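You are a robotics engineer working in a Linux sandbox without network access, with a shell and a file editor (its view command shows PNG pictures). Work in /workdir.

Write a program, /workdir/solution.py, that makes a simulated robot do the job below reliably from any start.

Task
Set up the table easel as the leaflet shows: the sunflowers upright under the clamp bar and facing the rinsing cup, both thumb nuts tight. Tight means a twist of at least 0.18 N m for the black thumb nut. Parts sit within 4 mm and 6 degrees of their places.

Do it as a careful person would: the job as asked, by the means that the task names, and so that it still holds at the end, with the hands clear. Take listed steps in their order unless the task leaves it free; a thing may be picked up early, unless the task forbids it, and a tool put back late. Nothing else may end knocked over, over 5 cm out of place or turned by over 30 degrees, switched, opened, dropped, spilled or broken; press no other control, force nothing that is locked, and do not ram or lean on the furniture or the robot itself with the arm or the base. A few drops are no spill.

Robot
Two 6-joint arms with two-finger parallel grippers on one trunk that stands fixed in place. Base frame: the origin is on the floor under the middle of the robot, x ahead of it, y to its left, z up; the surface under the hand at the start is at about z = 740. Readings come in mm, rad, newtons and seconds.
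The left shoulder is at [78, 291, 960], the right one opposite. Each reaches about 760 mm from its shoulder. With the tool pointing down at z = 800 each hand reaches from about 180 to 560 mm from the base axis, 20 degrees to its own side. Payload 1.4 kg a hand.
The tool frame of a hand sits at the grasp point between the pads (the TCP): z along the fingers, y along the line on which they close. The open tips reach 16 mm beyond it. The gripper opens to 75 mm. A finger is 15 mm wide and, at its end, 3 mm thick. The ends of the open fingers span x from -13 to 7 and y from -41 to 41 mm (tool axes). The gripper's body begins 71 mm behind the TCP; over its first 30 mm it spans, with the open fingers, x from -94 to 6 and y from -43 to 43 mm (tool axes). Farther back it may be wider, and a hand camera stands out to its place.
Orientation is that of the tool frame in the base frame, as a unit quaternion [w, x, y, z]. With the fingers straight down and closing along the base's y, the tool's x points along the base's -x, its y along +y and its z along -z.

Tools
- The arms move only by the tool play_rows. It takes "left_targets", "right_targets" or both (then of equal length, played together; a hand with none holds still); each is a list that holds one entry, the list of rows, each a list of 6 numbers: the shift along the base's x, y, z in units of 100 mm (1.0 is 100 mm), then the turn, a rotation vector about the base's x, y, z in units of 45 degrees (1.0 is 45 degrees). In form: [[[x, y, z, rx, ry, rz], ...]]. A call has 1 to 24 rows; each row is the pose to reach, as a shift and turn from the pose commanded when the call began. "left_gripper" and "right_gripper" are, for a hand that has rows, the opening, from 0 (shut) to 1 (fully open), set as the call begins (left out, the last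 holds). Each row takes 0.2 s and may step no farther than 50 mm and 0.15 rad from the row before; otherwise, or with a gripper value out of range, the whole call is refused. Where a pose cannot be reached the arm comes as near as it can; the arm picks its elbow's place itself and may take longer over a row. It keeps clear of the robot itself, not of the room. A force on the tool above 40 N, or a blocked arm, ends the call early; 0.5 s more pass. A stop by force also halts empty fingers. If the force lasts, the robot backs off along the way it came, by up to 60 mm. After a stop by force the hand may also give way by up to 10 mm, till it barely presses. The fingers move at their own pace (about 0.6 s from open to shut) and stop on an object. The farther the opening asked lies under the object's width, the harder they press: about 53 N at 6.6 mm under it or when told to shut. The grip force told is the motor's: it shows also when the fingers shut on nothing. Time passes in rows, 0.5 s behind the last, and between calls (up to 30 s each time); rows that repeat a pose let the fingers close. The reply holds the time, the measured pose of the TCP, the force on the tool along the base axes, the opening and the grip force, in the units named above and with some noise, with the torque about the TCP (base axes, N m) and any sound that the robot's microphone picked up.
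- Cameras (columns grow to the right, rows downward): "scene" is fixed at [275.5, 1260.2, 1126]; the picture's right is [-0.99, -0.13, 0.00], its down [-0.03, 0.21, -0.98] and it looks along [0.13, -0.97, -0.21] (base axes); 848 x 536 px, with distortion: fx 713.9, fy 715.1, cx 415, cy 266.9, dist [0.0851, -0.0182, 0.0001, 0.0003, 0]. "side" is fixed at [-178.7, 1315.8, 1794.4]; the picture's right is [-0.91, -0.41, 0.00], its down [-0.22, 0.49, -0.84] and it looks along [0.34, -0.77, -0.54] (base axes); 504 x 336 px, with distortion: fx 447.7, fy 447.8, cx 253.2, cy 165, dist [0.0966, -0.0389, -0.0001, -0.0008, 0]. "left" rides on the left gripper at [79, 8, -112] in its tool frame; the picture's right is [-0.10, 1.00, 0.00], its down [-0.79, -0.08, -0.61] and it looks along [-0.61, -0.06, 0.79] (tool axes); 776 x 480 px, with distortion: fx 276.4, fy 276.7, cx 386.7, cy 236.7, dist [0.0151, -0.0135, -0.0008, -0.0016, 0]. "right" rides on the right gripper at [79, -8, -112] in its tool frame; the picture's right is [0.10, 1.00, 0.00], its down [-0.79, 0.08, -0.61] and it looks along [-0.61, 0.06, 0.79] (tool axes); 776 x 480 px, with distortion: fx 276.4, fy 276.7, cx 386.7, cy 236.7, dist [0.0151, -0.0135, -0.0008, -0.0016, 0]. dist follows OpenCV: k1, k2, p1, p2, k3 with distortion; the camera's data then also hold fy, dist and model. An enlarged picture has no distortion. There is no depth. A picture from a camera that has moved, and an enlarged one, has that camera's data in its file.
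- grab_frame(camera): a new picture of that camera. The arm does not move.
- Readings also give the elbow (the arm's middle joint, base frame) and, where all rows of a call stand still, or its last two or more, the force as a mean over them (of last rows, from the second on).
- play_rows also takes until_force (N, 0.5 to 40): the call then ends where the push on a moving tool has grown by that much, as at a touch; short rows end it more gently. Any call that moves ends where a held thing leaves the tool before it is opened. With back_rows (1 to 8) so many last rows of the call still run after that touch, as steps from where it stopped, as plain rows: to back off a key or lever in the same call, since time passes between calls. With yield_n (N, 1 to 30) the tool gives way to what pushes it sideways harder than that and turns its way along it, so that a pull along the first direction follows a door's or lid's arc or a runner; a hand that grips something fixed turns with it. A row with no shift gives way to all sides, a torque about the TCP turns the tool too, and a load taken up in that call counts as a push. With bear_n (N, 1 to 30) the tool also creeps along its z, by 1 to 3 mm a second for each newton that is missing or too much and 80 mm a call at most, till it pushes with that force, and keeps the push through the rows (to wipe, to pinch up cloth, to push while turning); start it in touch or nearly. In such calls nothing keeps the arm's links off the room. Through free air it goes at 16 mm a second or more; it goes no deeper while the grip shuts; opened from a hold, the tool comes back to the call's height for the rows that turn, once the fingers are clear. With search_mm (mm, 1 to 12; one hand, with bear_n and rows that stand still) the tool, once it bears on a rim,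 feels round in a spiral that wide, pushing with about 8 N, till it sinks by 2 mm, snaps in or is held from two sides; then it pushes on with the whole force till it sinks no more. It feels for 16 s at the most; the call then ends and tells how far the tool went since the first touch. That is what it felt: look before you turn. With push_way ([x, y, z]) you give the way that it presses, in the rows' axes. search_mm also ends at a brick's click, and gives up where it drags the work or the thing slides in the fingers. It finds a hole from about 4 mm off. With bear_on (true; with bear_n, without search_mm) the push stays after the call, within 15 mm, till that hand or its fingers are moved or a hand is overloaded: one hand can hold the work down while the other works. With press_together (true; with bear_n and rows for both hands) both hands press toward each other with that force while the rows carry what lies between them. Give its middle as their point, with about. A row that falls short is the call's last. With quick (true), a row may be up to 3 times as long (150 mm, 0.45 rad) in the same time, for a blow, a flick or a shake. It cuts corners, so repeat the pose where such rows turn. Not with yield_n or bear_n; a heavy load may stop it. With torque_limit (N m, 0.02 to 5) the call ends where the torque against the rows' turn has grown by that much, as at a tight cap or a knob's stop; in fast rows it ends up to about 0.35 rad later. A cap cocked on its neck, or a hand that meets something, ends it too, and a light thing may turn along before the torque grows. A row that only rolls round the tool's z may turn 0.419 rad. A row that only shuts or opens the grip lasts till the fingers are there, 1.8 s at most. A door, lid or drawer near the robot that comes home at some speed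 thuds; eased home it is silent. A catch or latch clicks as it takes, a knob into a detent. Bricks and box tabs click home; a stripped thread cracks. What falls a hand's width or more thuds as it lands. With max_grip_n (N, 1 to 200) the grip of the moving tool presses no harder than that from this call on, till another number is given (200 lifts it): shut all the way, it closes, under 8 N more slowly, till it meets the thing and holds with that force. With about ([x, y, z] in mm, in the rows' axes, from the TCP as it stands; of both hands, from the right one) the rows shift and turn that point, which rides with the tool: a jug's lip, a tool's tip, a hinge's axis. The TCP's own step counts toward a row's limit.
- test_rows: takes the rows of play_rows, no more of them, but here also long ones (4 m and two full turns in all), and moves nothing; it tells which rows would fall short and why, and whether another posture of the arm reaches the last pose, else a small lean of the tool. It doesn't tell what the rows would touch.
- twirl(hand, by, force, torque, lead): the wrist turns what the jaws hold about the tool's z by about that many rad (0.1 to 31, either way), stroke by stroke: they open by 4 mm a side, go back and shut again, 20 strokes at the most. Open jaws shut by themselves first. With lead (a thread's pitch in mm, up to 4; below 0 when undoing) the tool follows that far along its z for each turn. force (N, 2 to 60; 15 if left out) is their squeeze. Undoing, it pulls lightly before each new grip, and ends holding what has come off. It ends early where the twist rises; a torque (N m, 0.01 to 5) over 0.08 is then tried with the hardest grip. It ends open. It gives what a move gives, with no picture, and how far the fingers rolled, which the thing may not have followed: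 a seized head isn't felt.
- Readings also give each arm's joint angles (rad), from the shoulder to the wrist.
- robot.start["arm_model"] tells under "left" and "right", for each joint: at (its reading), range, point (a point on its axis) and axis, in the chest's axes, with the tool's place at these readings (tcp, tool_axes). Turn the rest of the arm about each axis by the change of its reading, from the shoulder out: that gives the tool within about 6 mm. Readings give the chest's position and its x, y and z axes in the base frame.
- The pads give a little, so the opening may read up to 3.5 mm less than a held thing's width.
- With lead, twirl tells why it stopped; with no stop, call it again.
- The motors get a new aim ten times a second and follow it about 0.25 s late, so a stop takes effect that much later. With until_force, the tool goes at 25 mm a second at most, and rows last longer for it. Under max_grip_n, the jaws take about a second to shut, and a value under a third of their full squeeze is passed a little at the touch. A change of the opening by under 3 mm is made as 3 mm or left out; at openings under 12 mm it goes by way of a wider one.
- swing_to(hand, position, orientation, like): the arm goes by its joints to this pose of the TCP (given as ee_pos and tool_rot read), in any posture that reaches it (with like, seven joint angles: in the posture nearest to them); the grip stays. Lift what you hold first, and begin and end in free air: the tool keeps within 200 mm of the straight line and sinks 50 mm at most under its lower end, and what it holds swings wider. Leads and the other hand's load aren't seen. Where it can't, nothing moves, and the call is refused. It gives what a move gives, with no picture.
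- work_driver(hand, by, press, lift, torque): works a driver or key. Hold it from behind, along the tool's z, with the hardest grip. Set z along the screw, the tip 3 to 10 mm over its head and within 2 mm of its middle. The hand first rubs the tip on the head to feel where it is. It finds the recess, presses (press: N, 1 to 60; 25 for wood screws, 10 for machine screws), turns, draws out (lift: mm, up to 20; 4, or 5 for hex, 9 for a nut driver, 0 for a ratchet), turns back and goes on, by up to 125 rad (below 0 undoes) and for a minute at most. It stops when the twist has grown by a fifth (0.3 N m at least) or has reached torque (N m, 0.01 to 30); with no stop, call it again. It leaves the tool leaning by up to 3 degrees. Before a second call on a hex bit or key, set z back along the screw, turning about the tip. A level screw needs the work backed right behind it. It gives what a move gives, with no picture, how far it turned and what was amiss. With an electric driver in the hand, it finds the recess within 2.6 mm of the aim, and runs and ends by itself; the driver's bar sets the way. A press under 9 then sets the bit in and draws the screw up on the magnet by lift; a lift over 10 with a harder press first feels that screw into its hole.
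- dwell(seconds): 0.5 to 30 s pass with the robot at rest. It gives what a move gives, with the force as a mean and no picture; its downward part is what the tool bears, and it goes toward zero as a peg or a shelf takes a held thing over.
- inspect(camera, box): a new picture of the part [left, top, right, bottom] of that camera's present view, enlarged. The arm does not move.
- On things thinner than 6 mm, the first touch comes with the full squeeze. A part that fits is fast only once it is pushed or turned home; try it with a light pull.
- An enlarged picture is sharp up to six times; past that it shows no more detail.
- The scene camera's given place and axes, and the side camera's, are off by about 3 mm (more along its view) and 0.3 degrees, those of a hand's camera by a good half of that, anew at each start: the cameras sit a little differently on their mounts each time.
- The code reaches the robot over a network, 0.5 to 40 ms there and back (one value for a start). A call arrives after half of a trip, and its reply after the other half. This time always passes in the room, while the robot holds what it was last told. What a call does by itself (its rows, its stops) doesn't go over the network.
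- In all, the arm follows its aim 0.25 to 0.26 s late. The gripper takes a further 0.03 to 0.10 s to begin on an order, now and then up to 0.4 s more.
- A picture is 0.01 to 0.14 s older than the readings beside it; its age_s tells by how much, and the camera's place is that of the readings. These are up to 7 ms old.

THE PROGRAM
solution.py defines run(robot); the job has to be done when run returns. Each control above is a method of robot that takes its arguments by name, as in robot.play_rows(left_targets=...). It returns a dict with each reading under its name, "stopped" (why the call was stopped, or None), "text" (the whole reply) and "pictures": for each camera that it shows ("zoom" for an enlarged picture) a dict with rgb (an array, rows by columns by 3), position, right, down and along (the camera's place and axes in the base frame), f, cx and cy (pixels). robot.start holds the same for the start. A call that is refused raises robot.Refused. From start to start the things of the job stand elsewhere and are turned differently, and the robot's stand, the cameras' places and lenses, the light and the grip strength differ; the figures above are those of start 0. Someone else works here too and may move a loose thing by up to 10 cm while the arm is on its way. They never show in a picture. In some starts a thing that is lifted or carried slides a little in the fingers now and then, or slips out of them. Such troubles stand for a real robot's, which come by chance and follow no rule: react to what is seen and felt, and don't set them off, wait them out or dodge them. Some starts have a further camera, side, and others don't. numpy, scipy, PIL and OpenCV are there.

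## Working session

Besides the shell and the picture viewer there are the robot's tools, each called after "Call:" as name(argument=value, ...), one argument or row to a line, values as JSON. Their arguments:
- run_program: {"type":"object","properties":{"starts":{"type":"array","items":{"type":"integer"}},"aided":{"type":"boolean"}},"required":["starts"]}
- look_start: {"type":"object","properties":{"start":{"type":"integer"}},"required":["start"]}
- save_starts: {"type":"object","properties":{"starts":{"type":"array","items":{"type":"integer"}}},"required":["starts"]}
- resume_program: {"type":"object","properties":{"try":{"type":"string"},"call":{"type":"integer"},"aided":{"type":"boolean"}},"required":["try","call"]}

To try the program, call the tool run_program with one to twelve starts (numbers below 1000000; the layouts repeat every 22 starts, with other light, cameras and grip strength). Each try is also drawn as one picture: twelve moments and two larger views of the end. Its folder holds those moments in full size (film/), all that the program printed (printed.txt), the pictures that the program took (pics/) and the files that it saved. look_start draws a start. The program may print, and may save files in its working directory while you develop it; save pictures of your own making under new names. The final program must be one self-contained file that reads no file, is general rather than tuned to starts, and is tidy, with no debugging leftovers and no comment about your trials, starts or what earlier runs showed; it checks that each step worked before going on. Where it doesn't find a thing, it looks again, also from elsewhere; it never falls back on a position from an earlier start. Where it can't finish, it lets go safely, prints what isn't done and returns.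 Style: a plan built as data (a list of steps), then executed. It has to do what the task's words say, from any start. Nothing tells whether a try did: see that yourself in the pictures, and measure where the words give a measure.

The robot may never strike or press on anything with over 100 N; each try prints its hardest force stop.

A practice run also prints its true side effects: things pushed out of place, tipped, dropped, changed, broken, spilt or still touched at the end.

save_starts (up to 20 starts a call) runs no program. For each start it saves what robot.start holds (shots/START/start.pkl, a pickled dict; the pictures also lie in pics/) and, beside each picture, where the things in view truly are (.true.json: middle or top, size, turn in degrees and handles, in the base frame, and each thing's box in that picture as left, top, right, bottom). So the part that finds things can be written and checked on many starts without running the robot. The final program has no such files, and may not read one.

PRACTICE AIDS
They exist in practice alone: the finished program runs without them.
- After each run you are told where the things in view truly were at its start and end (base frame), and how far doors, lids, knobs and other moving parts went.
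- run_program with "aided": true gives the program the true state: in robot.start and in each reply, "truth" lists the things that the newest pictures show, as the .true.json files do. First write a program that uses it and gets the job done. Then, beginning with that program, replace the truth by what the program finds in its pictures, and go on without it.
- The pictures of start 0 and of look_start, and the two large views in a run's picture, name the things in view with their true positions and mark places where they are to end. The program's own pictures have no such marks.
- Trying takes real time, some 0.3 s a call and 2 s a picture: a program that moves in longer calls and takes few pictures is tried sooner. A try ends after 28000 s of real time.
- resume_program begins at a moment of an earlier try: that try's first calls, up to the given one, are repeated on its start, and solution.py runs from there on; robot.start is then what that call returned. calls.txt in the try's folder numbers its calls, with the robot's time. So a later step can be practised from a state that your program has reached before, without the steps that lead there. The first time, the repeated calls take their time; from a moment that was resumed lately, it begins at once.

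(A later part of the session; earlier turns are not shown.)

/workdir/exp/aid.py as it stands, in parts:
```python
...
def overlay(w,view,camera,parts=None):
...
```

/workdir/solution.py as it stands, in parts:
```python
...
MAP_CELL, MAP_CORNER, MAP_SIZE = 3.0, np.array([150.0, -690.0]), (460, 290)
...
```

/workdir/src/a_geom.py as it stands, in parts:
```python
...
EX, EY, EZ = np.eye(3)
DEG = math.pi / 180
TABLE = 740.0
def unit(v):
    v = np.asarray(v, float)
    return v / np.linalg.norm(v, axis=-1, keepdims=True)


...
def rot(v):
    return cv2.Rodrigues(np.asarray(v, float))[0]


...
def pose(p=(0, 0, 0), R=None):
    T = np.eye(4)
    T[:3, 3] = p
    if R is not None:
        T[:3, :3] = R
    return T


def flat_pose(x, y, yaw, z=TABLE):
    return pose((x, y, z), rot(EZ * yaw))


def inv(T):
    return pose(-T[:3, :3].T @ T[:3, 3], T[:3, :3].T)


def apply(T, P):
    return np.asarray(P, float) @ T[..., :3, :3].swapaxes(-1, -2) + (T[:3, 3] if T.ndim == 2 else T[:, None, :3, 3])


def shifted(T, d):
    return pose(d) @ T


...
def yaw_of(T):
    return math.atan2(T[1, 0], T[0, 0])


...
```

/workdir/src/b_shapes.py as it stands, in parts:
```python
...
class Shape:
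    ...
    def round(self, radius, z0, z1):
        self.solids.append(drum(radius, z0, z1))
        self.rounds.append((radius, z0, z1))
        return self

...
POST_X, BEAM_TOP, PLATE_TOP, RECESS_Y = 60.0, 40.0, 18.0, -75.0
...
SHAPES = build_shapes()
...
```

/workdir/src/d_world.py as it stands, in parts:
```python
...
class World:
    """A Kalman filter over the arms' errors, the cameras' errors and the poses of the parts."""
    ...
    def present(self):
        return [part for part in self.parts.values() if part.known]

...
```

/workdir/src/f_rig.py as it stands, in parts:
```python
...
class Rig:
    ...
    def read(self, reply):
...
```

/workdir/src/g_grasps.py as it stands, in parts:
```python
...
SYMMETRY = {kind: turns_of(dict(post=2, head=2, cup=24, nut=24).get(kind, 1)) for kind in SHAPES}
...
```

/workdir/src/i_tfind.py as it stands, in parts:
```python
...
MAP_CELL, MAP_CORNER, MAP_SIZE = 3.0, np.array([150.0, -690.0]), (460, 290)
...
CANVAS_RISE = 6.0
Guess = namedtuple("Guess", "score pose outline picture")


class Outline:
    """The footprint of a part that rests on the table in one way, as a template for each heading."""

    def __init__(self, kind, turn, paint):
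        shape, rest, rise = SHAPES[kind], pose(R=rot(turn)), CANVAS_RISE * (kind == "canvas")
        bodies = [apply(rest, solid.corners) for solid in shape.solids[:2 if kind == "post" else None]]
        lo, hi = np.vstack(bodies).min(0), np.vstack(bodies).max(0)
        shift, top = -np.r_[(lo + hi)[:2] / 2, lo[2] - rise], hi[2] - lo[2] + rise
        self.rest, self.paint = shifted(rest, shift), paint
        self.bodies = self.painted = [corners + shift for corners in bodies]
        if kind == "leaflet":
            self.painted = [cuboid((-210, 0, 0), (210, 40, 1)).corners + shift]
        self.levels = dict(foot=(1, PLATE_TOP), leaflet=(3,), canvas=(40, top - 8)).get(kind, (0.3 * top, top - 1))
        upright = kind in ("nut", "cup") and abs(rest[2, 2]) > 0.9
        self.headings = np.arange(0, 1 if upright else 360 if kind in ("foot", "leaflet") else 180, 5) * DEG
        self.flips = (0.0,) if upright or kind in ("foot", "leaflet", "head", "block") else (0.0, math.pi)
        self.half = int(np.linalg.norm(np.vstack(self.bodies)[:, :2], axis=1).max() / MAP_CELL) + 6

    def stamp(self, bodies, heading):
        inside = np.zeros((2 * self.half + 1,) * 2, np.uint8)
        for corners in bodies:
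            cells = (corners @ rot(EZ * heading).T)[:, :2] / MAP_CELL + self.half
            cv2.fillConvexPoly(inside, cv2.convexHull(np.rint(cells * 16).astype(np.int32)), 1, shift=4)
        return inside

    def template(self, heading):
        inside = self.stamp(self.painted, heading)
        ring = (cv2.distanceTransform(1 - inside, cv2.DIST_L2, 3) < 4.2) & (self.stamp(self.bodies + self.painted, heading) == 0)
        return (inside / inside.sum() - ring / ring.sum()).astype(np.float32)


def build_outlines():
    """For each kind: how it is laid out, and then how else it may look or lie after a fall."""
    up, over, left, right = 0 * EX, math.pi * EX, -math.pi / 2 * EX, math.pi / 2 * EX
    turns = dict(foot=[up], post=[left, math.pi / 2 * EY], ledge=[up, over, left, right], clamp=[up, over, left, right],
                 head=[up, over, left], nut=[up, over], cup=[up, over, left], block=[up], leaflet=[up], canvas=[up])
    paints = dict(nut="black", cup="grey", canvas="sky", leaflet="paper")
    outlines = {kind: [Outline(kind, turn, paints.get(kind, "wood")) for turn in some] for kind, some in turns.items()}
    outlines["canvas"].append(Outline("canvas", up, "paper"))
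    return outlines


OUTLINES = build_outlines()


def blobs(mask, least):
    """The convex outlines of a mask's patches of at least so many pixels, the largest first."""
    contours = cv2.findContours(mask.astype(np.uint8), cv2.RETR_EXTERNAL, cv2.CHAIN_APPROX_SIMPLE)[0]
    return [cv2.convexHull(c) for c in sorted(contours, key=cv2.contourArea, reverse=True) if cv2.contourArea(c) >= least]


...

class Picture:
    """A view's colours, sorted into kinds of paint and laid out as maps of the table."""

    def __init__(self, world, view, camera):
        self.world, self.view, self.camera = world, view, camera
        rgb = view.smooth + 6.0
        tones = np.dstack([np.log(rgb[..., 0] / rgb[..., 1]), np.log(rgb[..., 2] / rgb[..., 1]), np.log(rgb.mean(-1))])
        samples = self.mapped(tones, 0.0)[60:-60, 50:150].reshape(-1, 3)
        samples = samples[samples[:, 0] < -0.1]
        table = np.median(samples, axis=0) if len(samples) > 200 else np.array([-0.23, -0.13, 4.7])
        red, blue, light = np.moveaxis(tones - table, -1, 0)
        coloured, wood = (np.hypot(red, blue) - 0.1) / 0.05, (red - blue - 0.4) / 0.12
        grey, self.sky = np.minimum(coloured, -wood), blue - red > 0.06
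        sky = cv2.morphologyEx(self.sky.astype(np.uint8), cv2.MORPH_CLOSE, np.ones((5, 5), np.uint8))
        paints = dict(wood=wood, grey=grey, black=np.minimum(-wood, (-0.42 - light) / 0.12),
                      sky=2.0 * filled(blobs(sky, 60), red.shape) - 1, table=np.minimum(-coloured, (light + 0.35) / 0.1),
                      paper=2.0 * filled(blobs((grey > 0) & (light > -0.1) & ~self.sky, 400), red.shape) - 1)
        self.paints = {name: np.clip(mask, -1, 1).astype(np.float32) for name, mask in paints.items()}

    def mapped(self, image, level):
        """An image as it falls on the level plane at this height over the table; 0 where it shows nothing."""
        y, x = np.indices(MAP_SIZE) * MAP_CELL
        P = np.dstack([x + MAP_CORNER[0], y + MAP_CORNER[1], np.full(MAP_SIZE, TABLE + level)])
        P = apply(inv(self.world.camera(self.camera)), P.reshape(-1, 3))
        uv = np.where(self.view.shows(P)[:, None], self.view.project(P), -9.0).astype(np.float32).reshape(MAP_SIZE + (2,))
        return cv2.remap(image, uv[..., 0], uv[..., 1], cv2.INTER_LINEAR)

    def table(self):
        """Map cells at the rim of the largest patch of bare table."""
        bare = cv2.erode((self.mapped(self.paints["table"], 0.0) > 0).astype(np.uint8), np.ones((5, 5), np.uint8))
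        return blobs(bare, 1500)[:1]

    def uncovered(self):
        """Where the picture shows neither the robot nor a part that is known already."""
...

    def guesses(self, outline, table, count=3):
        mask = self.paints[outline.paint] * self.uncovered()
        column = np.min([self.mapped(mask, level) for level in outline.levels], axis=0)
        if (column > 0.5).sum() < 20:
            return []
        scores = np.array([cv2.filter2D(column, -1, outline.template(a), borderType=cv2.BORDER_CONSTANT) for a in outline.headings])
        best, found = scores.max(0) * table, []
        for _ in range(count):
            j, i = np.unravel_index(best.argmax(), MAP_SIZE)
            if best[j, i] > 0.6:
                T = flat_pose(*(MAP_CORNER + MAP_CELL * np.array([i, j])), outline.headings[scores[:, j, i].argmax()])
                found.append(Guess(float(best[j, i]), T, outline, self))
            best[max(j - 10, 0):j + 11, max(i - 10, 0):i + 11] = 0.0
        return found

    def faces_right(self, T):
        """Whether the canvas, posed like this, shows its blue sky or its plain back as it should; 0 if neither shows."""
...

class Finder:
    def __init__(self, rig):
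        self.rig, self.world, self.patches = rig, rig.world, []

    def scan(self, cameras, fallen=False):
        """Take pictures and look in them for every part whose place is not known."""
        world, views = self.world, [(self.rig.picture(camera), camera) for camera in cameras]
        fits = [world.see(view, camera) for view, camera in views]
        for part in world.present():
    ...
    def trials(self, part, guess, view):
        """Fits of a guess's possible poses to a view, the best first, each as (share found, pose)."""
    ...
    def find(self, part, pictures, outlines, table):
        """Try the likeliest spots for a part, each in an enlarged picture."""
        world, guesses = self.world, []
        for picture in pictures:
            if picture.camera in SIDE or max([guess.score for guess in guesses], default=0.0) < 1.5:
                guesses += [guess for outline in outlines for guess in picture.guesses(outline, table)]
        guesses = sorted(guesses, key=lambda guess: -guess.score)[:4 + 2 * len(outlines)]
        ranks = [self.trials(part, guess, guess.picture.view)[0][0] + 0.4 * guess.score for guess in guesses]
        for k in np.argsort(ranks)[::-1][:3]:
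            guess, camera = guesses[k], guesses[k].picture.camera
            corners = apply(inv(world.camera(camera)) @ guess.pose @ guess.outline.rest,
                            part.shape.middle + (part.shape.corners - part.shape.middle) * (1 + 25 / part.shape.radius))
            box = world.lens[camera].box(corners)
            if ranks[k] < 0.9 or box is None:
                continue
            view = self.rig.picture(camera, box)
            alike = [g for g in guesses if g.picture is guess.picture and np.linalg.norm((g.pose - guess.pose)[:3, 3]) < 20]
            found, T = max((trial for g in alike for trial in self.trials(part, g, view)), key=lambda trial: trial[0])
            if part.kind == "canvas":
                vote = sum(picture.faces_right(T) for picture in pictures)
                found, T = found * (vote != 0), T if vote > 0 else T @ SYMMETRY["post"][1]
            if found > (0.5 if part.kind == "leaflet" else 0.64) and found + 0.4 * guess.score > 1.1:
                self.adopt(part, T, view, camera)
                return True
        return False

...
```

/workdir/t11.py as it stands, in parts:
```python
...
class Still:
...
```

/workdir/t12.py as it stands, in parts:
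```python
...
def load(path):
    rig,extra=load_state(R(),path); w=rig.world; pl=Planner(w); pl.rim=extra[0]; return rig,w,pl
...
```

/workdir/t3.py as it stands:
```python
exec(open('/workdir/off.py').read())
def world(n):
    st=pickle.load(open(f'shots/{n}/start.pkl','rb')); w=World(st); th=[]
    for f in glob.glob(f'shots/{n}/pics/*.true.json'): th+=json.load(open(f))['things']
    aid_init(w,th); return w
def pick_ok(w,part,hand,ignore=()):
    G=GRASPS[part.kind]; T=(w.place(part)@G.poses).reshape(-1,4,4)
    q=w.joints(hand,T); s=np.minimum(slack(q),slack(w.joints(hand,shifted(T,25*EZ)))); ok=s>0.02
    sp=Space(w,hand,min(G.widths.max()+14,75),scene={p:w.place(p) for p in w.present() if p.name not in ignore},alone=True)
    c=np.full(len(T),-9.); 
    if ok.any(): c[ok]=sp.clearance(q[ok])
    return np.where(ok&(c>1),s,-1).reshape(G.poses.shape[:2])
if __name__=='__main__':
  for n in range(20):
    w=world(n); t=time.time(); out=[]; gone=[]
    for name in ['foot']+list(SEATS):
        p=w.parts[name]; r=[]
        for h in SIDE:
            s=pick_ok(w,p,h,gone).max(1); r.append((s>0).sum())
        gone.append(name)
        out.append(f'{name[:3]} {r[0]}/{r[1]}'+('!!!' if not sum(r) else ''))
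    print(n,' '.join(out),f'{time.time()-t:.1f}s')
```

```bash
cd /workdir; cat > t15.py <<'E'
exec(open('/workdir/t11.py').read().split("for n in map")[0])
kind=sys.argv[1]; _f=Finder.find
def find(self,part,pictures,outlines,table):
    if part.kind==kind:
        for P in pictures:
            for g in P.guesses(outlines[0],table,2):
                print('  ',P.camera,g.pose[:2,3],round(yaw_of(g.pose)/DEG),f'{g.score:.2f}',[round(t[0],2) for t in self.trials(part,g,P.view)],'on',table[tuple(((g.pose[:2,3]-MAP_CORNER)/3).astype(int)[::-1])])
    return _f(self,part,pictures,outlines,table)
Finder.find=find; ims=[]
for n in map(int,sys.argv[2:]):
    tw=world(n); st=pickle.load(open(f'shots/{n}/start.pkl','rb')); w=World(st); r=Still(st)
    print(n,[(apply(p.local,p.shape.middle)[:2],round(yaw_of(p.local)/DEG)) for p in tw.present() if p.kind==kind])
    F=Finder(Rig(r,w)); F.scan([c for c in('left','right','scene','side') if c in w.lens])
    ims.append(np.hstack([cv2.resize(overlay(w,w.lens[c],c),(582,360)) for c in ('left','right','scene')]))
cv2.imwrite('v.png',np.vstack(ims))
E
export OMP_NUM_THREADS=1 OPENBLAS_NUM_THREADS=1; python3 t15.py leaflet 0 2 16; python3 t15.py canvas 1 4 14
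```

```text
0 []
   left [ 864. -315.] -35 1.25 [0.0] on 1
   left [ 897. -339.] -35 1.25 [0.0] on 1
   right [915. 159.] -140 1.54 [0.79] on 1
   right [882. 132.] -140 1.36 [0.0] on 1
   scene [ 765. -105.] 120 1.68 [0.39] on 1
   scene [ 567. -582.] 130 1.65 [0.42] on 1
   side [783. -87.] -100 1.67 [0.96] on 1
   side [828. -63.] 140 1.56 [0.47] on 1
2 []
   left [ 822. -432.] -75 1.76 [0.41] on 1
   left [ 762. -468.] 130 1.68 [0.39] on 1
   right [ 426. -690.] 180 0.89 [0.6] on 1
   right [ 459. -690.] 180 0.87 [0.54] on 1
   scene [831. -36.] -90 1.64 [0.97] on 1
   scene [795. -42.] 125 1.63 [0.5] on 1
   side [834. -18.] -90 1.73 [0.97] on 1
   side [ 861. -300.] 90 1.66 [0.43] on 1
16 []
   left [ 660. -453.] -75 1.04 [0.52] on 1
   left [ 825. -594.] 0 0.94 [0.0] on 1
   right [801. -51.] -170 1.03 [0.55] on 1
   right [663. -75.] -170 1.02 [0.53] on 1
   scene [ 633. -231.] 125 1.46 [0.45] on 1
   scene [ 654. -264.] 125 1.42 [0.48] on 1
   side [ 675. -327.] 5 1.60 [0.47] on 1
   side [801.  57.] -145 1.57 [0.59] on 1
1 [(array([ 538., -328.]), -93)]
   right [ 219. -201.] 90 0.83 [0.62, 0.61] on 1
   right [ 216. -168.] 90 0.74 [0.6, 0.26] on 1
   scene [252. 156.] 90 0.90 [0.31, 0.2] on 1
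   scene [252. 123.] 90 0.85 [0.32, 0.28] on 1
4 [(array([ 651., -453.]), -98)]
   left [ 777. -420.] 135 0.73 [0.14, 0.13] on 1
   left [ 807. -453.] 135 0.68 [0.15, 0.11] on 1
   right [ 273. -219.] 90 1.10 [0.81, 0.78] on 1
   right [ 273. -186.] 90 0.96 [0.78, 0.76] on 1
   scene [285. -69.] 90 0.82 [0.45, 0.35] on 1
   scene [ 276. -306.] 85 0.78 [0.33, 0.33] on 1
   side [ 270. -114.] 90 0.90 [0.66, 0.65] on 1
   side [ 270. -198.] 90 0.89 [0.62, 0.6] on 1
14 [(array([ 608., -396.]), -110)]
   left [ 591. -390.] 70 0.67 [0.96, 0.94] on 1
   left [ 603. -357.] 70 0.64 [0.91, 0.87] on 1
   right [ 603. -399.] 75 0.70 [0.97, 0.97] on 1
   right [ 594. -432.] 75 0.67 [0.45, 0.45] on 1
   scene [ 177. -474.] 90 1.41 [0.86, 0.85] on 1
   scene [ 177. -441.] 90 1.37 [0.88, 0.51] on 1
   side [ 249. -480.] 100 0.93 [0.44, 0.4] on 1
   side [ 255. -513.] 100 0.89 [0.41, 0.38] on 1
```

View /workdir/v.png

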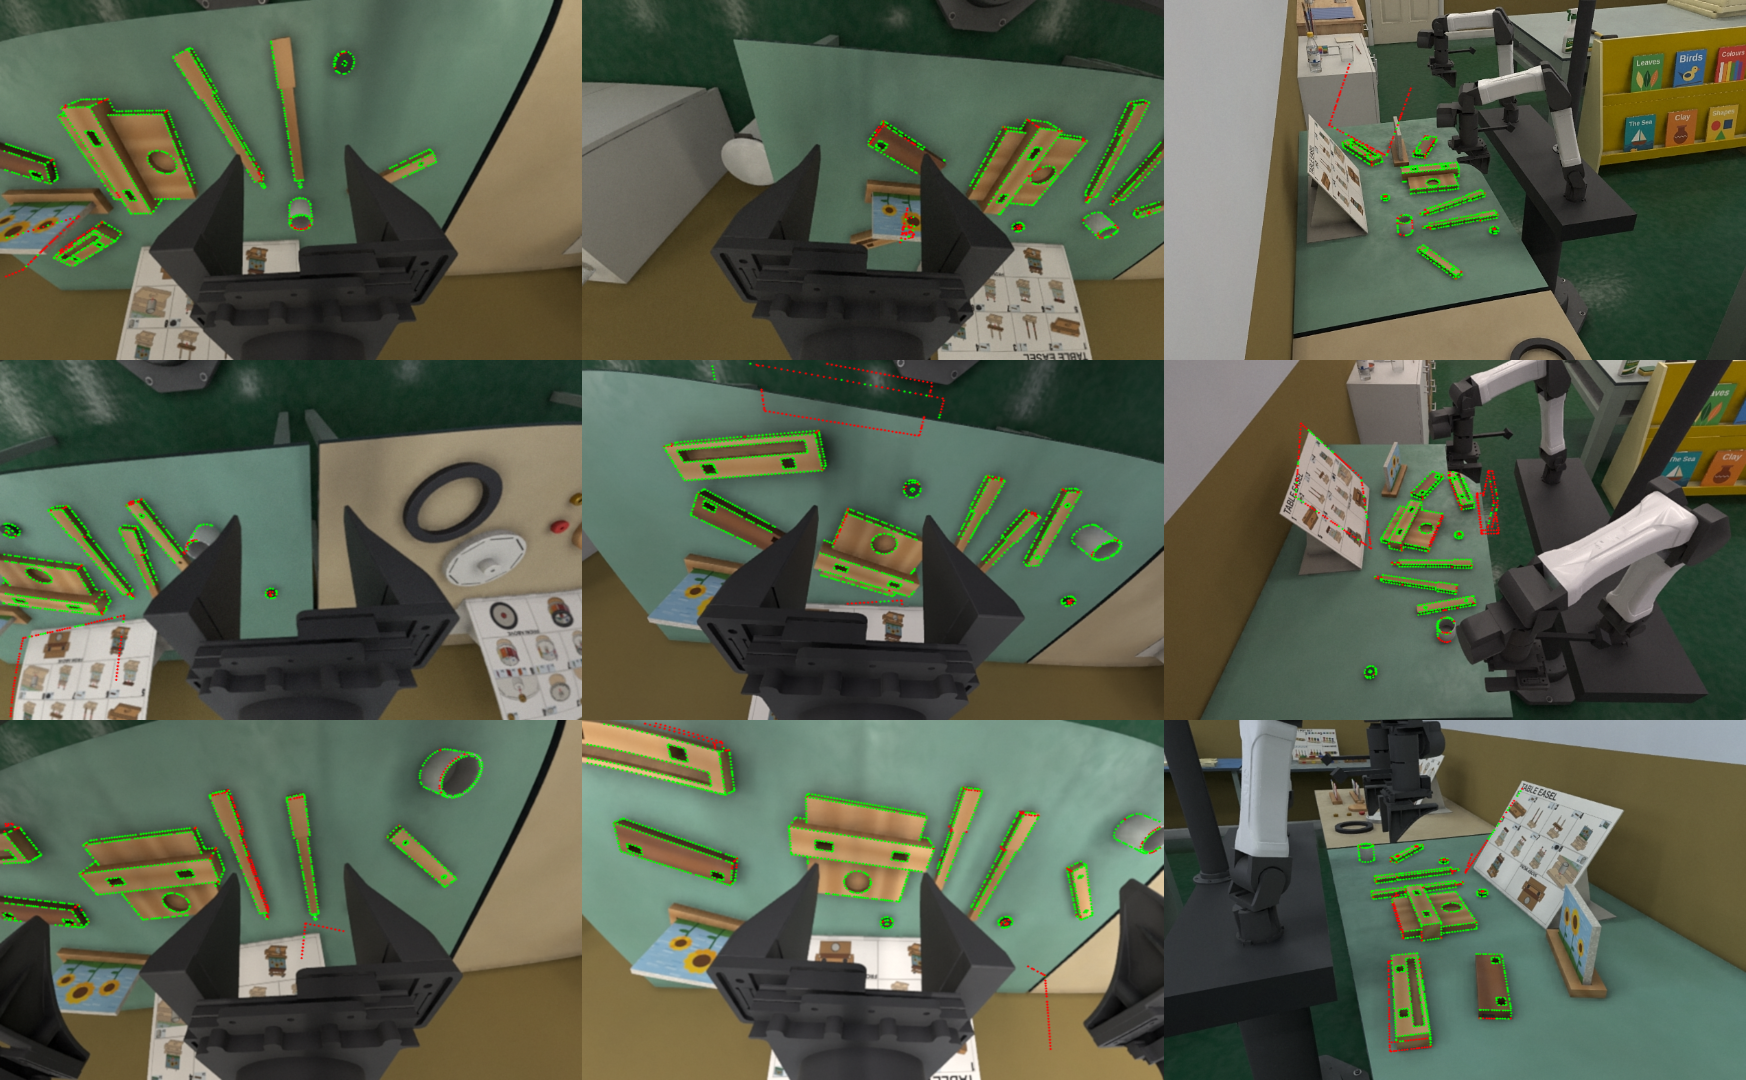

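```bash
cd /workdir; python3 - <<'E'
p='/workdir/src/i_tfind.py'; s=open(p).read()
a=s.index("class Outline:"); b=s.index("OUTLINES = build_outlines()")
s=s[:a]+'''class Outline:
    """The footprint of a part that rests on the table in one way."""

    def __init__(self, kind, turn):
        shape, rest = SHAPES[kind], pose(R=rot(turn))
        bodies = [apply(rest, solid.corners) for solid in shape.solids[:2 if kind == "post" else None]]
        lo, hi = np.vstack(bodies).min(0), np.vstack(bodies).max(0)
        shift, top = -np.r_[(lo + hi)[:2] / 2, lo[2]], hi[2] - lo[2]
        self.rest, self.bodies = shifted(rest, shift), [corners + shift for corners in bodies]
        self.paint = dict(nut="black", cup="grey").get(kind, "wood")
        self.levels = (1, PLATE_TOP) if kind == "foot" else (0.3 * top, top - 1)
        upright = kind in ("nut", "cup") and abs(rest[2, 2]) > 0.9
        self.headings = np.arange(0, 1 if upright else 360 if kind == "foot" else 180, 5) * DEG
        self.flips = (0.0,) if upright or kind in ("foot", "head", "block") else (0.0, math.pi)
        self.half = int(np.linalg.norm(np.vstack(self.bodies)[:, :2], axis=1).max() / MAP_CELL) + 6

    def template(self, heading):
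        inside = np.zeros((2 * self.half + 1,) * 2, np.uint8)
        for corners in self.bodies:
            cells = (corners @ rot(EZ * heading).T)[:, :2] / MAP_CELL + self.half
            cv2.fillConvexPoly(inside, cv2.convexHull(np.rint(cells * 16).astype(np.int32)), 1, shift=4)
        ring = (cv2.distanceTransform(1 - inside, cv2.DIST_L2, 3) < 4.2) & (inside == 0)
        return (inside / inside.sum() - ring / ring.sum()).astype(np.float32)

    def scores(self, picture, mask):
        """[heading, map cell]: up to 1 for the paint within the outline, and 1 for its lack around it."""
        column = np.min([picture.mapped(mask, level) for level in self.levels], axis=0)
        return np.array([cv2.filter2D(column, -1, self.template(a), borderType=cv2.BORDER_CONSTANT) for a in self.headings])


class Face:
    """The same for a standing part that is known by one flat face, given by its lower and upper middles."""

    headings, flips = np.arange(0, 360, 5) * DEG, (0.0,)

    def __init__(self, paint, half, low, high, front=-1, rise=0.0):
        self.paint, self.front, self.rest = paint, front, pose(rise * EZ)
        low, high = np.array(low) + rise * EZ, np.array(high) + rise * EZ
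        step, across = 9.0 * unit(high - low), np.linspace(9.0 - half, half - 9.0, 5)
        inside, outside = [(x, 1 / 15) for x in across], [(x, -1 / 16) for x in across]
        sides = [(x, -1 / 16) for x in (-half - 9.0, half + 9.0)]
        self.rows = [(low - step, outside), (high + step, outside)]
        self.rows += [(middle, inside + sides) for middle in (low + step, (low + high) / 2, high - step)]

    def scores(self, picture, mask):
        scores, rim = np.zeros((len(self.headings),) + MAP_SIZE, np.float32), 100
        for middle, points in self.rows:
            level = np.pad(picture.mapped(mask, middle[2]), rim)
            for total, heading in zip(scores, self.headings):
                for x, weight in points:
                    i, j = np.rint((rot(EZ * heading) @ (middle + x * EX))[:2] / MAP_CELL).astype(int) + rim
                    total += weight * level[j:j + MAP_SIZE[0], i:i + MAP_SIZE[1]]
        eye = picture.world.camera(picture.camera)[:2, 3] - map_points(0.0)[..., :2]
        facing = np.column_stack([-np.sin(self.headings), np.cos(self.headings)]) * self.front
        return scores * (np.moveaxis(eye @ facing.T, -1, 0) > -60.0)


def build_outlines():
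    """For each kind: how it is laid out, and then how else it may look or lie after a fall."""
    up, over, left, right = 0 * EX, math.pi * EX, -math.pi / 2 * EX, math.pi / 2 * EX
    turns = dict(foot=[up], post=[left, math.pi / 2 * EY], ledge=[up, over, left, right], clamp=[up, over, left, right],
                 head=[up, over, left], nut=[up, over], cup=[up, over, left], block=[up])
    return dict({kind: [Outline(kind, turn) for turn in some] for kind, some in turns.items()},
                leaflet=[Face("paper", 210.0, (0, 0, 2.0), (0, 152, 264.0))],
                canvas=[Face("sky", 90.0, (0, -7.5, 22), (0, -7.5, 130), -1, CANVAS_RISE),
                        Face("paper", 90.0, (0, 7.5, 12), (0, 7.5, 130), 1, CANVAS_RISE)])


'''+s[b:]
s=s.replace('''Guess = namedtuple("Guess", "score pose outline picture")
''','''Guess = namedtuple("Guess", "score backing pose outline picture")


def map_points(level):
    y, x = np.indices(MAP_SIZE) * MAP_CELL
    return np.dstack([x + MAP_CORNER[0], y + MAP_CORNER[1], np.full(MAP_SIZE, TABLE + level)])
''')
a=s.index("def blobs("); b=s.index("class Picture:")
s=s[:a]+'''def blobs(mask, least, convex=True):
    """The outlines of a mask's patches of at least so many pixels, the largest first."""
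    contours = cv2.findContours(mask.astype(np.uint8), cv2.RETR_EXTERNAL, cv2.CHAIN_APPROX_SIMPLE)[0]
    contours = [c for c in sorted(contours, key=cv2.contourArea, reverse=True) if cv2.contourArea(c) >= least]
    return [cv2.convexHull(c) for c in contours] if convex else contours


def filled(outlines, size):
    mask = np.zeros(size, np.uint8)
    for outline in outlines:
        cv2.fillPoly(mask, [outline], 1)
    return mask


'''+s[b:]
s=s.replace('''        grey, self.sky = np.minimum(coloured, -wood), blue - red > 0.06
        sky = cv2.morphologyEx(self.sky.astype(np.uint8), cv2.MORPH_CLOSE, np.ones((5, 5), np.uint8))
        paints = dict(wood=wood, grey=grey, black=np.minimum(-wood, (-0.42 - light) / 0.12),
                      sky=2.0 * filled(blobs(sky, 60), red.shape) - 1, table=np.minimum(-coloured, (light + 0.35) / 0.1),
                      paper=2.0 * filled(blobs((grey > 0) & (light > -0.1) & ~self.sky, 400), red.shape) - 1)
''','''        grey, sky = np.minimum(coloured, -wood), (blue - red > 0.06) & (light > -0.3)
        paper, sky = (cv2.morphologyEx(mask.astype(np.uint8), cv2.MORPH_CLOSE, np.ones((5, 5), np.uint8))
                      for mask in ((grey > 0) & (light > -0.15) & ~sky, sky))
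        paints = dict(wood=wood, grey=grey, black=np.minimum(-wood, (-0.42 - light) / 0.12),
                      table=np.minimum(-coloured, (light + 0.35) / 0.1), sky=2.0 * filled(blobs(sky, 60), red.shape) - 1,
                      paper=2.0 * filled(blobs(paper, 400, convex=False), red.shape) - 1)
''')
s=s.replace('''        y, x = np.indices(MAP_SIZE) * MAP_CELL
        P = np.dstack([x + MAP_CORNER[0], y + MAP_CORNER[1], np.full(MAP_SIZE, TABLE + level)])
        P = apply(inv(self.world.camera(self.camera)), P.reshape(-1, 3))
''','''        P = apply(inv(self.world.camera(self.camera)), map_points(level).reshape(-1, 3))
''')
a=s.index("    def guesses(self, outline"); b=s.index("class Finder:")
s=s[:a]+'''    def ratings(self, outline):
        """For each map cell: the outline's best score there, and at which heading."""
        scores = outline.scores(self, self.paints[outline.paint] * self.uncovered())
        return scores.max(0), outline.headings[scores.argmax(0)]


def guesses(outline, pictures, table):
    """The best spots for an outline in each picture, with the backing that the other pictures give them."""
    ratings, found = [picture.ratings(outline) for picture in pictures], []
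    for picture, (scores, headings) in zip(pictures, ratings):
        left = scores * table
        for _ in range(3):
            j, i = np.unravel_index(left.argmax(), MAP_SIZE)
            near = [other[max(j - 5, 0):j + 6, max(i - 5, 0):i + 6].max() for other, _ in ratings if other is not scores]
            if left[j, i] > 0.6:
                T = flat_pose(*(MAP_CORNER + MAP_CELL * np.array([i, j])), headings[j, i])
                found.append(Guess(float(left[j, i]), sum(max(score - 0.8, 0.0) for score in near), T, outline, picture))
            left[max(j - 10, 0):j + 11, max(i - 10, 0):i + 11] = 0.0
    return found


'''+s[b:]
a=s.index("        world, guesses = self.world, []"); b=s.index("            corners = apply(inv(world.camera(camera))")
s=s[:a]+'''        world, spots = self.world, [guess for outline in outlines for guess in guesses(outline, pictures, table)]
        spots = sorted(spots, key=lambda guess: -guess.score - 0.5 * guess.backing)[:3 + 2 * len(outlines)]
        ranks = [self.trials(part, guess, guess.picture.view)[0][0] + 0.4 * guess.score + 0.1 * guess.backing for guess in spots]
        for k in np.argsort(ranks)[::-1][:3]:
            guess, camera = spots[k], spots[k].picture.camera
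'''+s[b:]
s=s.replace("alike = [g for g in guesses if","alike = [g for g in spots if")
s=s.replace('''            if part.kind == "canvas":
                vote = sum(picture.faces_right(T) for picture in pictures)
                found, T = found * (vote != 0), T if vote > 0 else T @ SYMMETRY["post"][1]
''','')
s=s.replace("found + 0.4 * guess.score > 1.1","found + 0.4 * guess.score + 0.1 * guess.backing > 1.2")
open(p,'w').write(s)
E
export OMP_NUM_THREADS=1 OPENBLAS_NUM_THREADS=1; (timeout 500 python3 t11.py 0 1 2 3 4 5 6 7 8 9 > a.txt 2>&1 &); timeout 500 python3 t11.py 10 11 12 13 14 15 16 17 18 19 > b.txt 2>&1; sleep 8; cat a.txt b.txt
```

```text
0 leaf [789. -87.] -101 11 12s
1 leaf [809. -22.] -91 11 12s
2 leaf [841. -20.] -91 11 12s
3 leaf [ 853. -213.] -80 11 12s
4 leaf [ 825. -184.] -85 11 11s
5 leaf [ 806. -171.] -90 11 12s
6 leaf [ 744. -135.] -82 11 11s
7 leaf [807. -86.] -92 canvas:MISSING block:279mm/43deg 12 13s
8 leaf [775. -97.] -91 head:7mm/0deg cup:9mm/1deg 11 12s
9 leaf [ 838. -162.] -86 11 12s
10 foot:7mm/1deg leaf [741.  60.] -86 canvas:8mm/0deg block:8mm/0deg post1:7mm/0deg clamp:8mm/0deg 11 12s
11 leaf [881.  25.] -88 11 12s
12 leaf [ 848. -155.] -82 11 12s
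13 leaf [ 703. -291.] -90 11 12s
14 leaf [720. -55.] -88 11 11s
15 leaf [ 747. -250.] -94 11 12s
16 leaf [ 687. -202.] -89 11 11s
17 leaf [ 738. -152.] -93 11 12s
18 leaf [ 811. -105.] -93 11 12s
19 leaf [ 832. -341.] -98 11 12s
```

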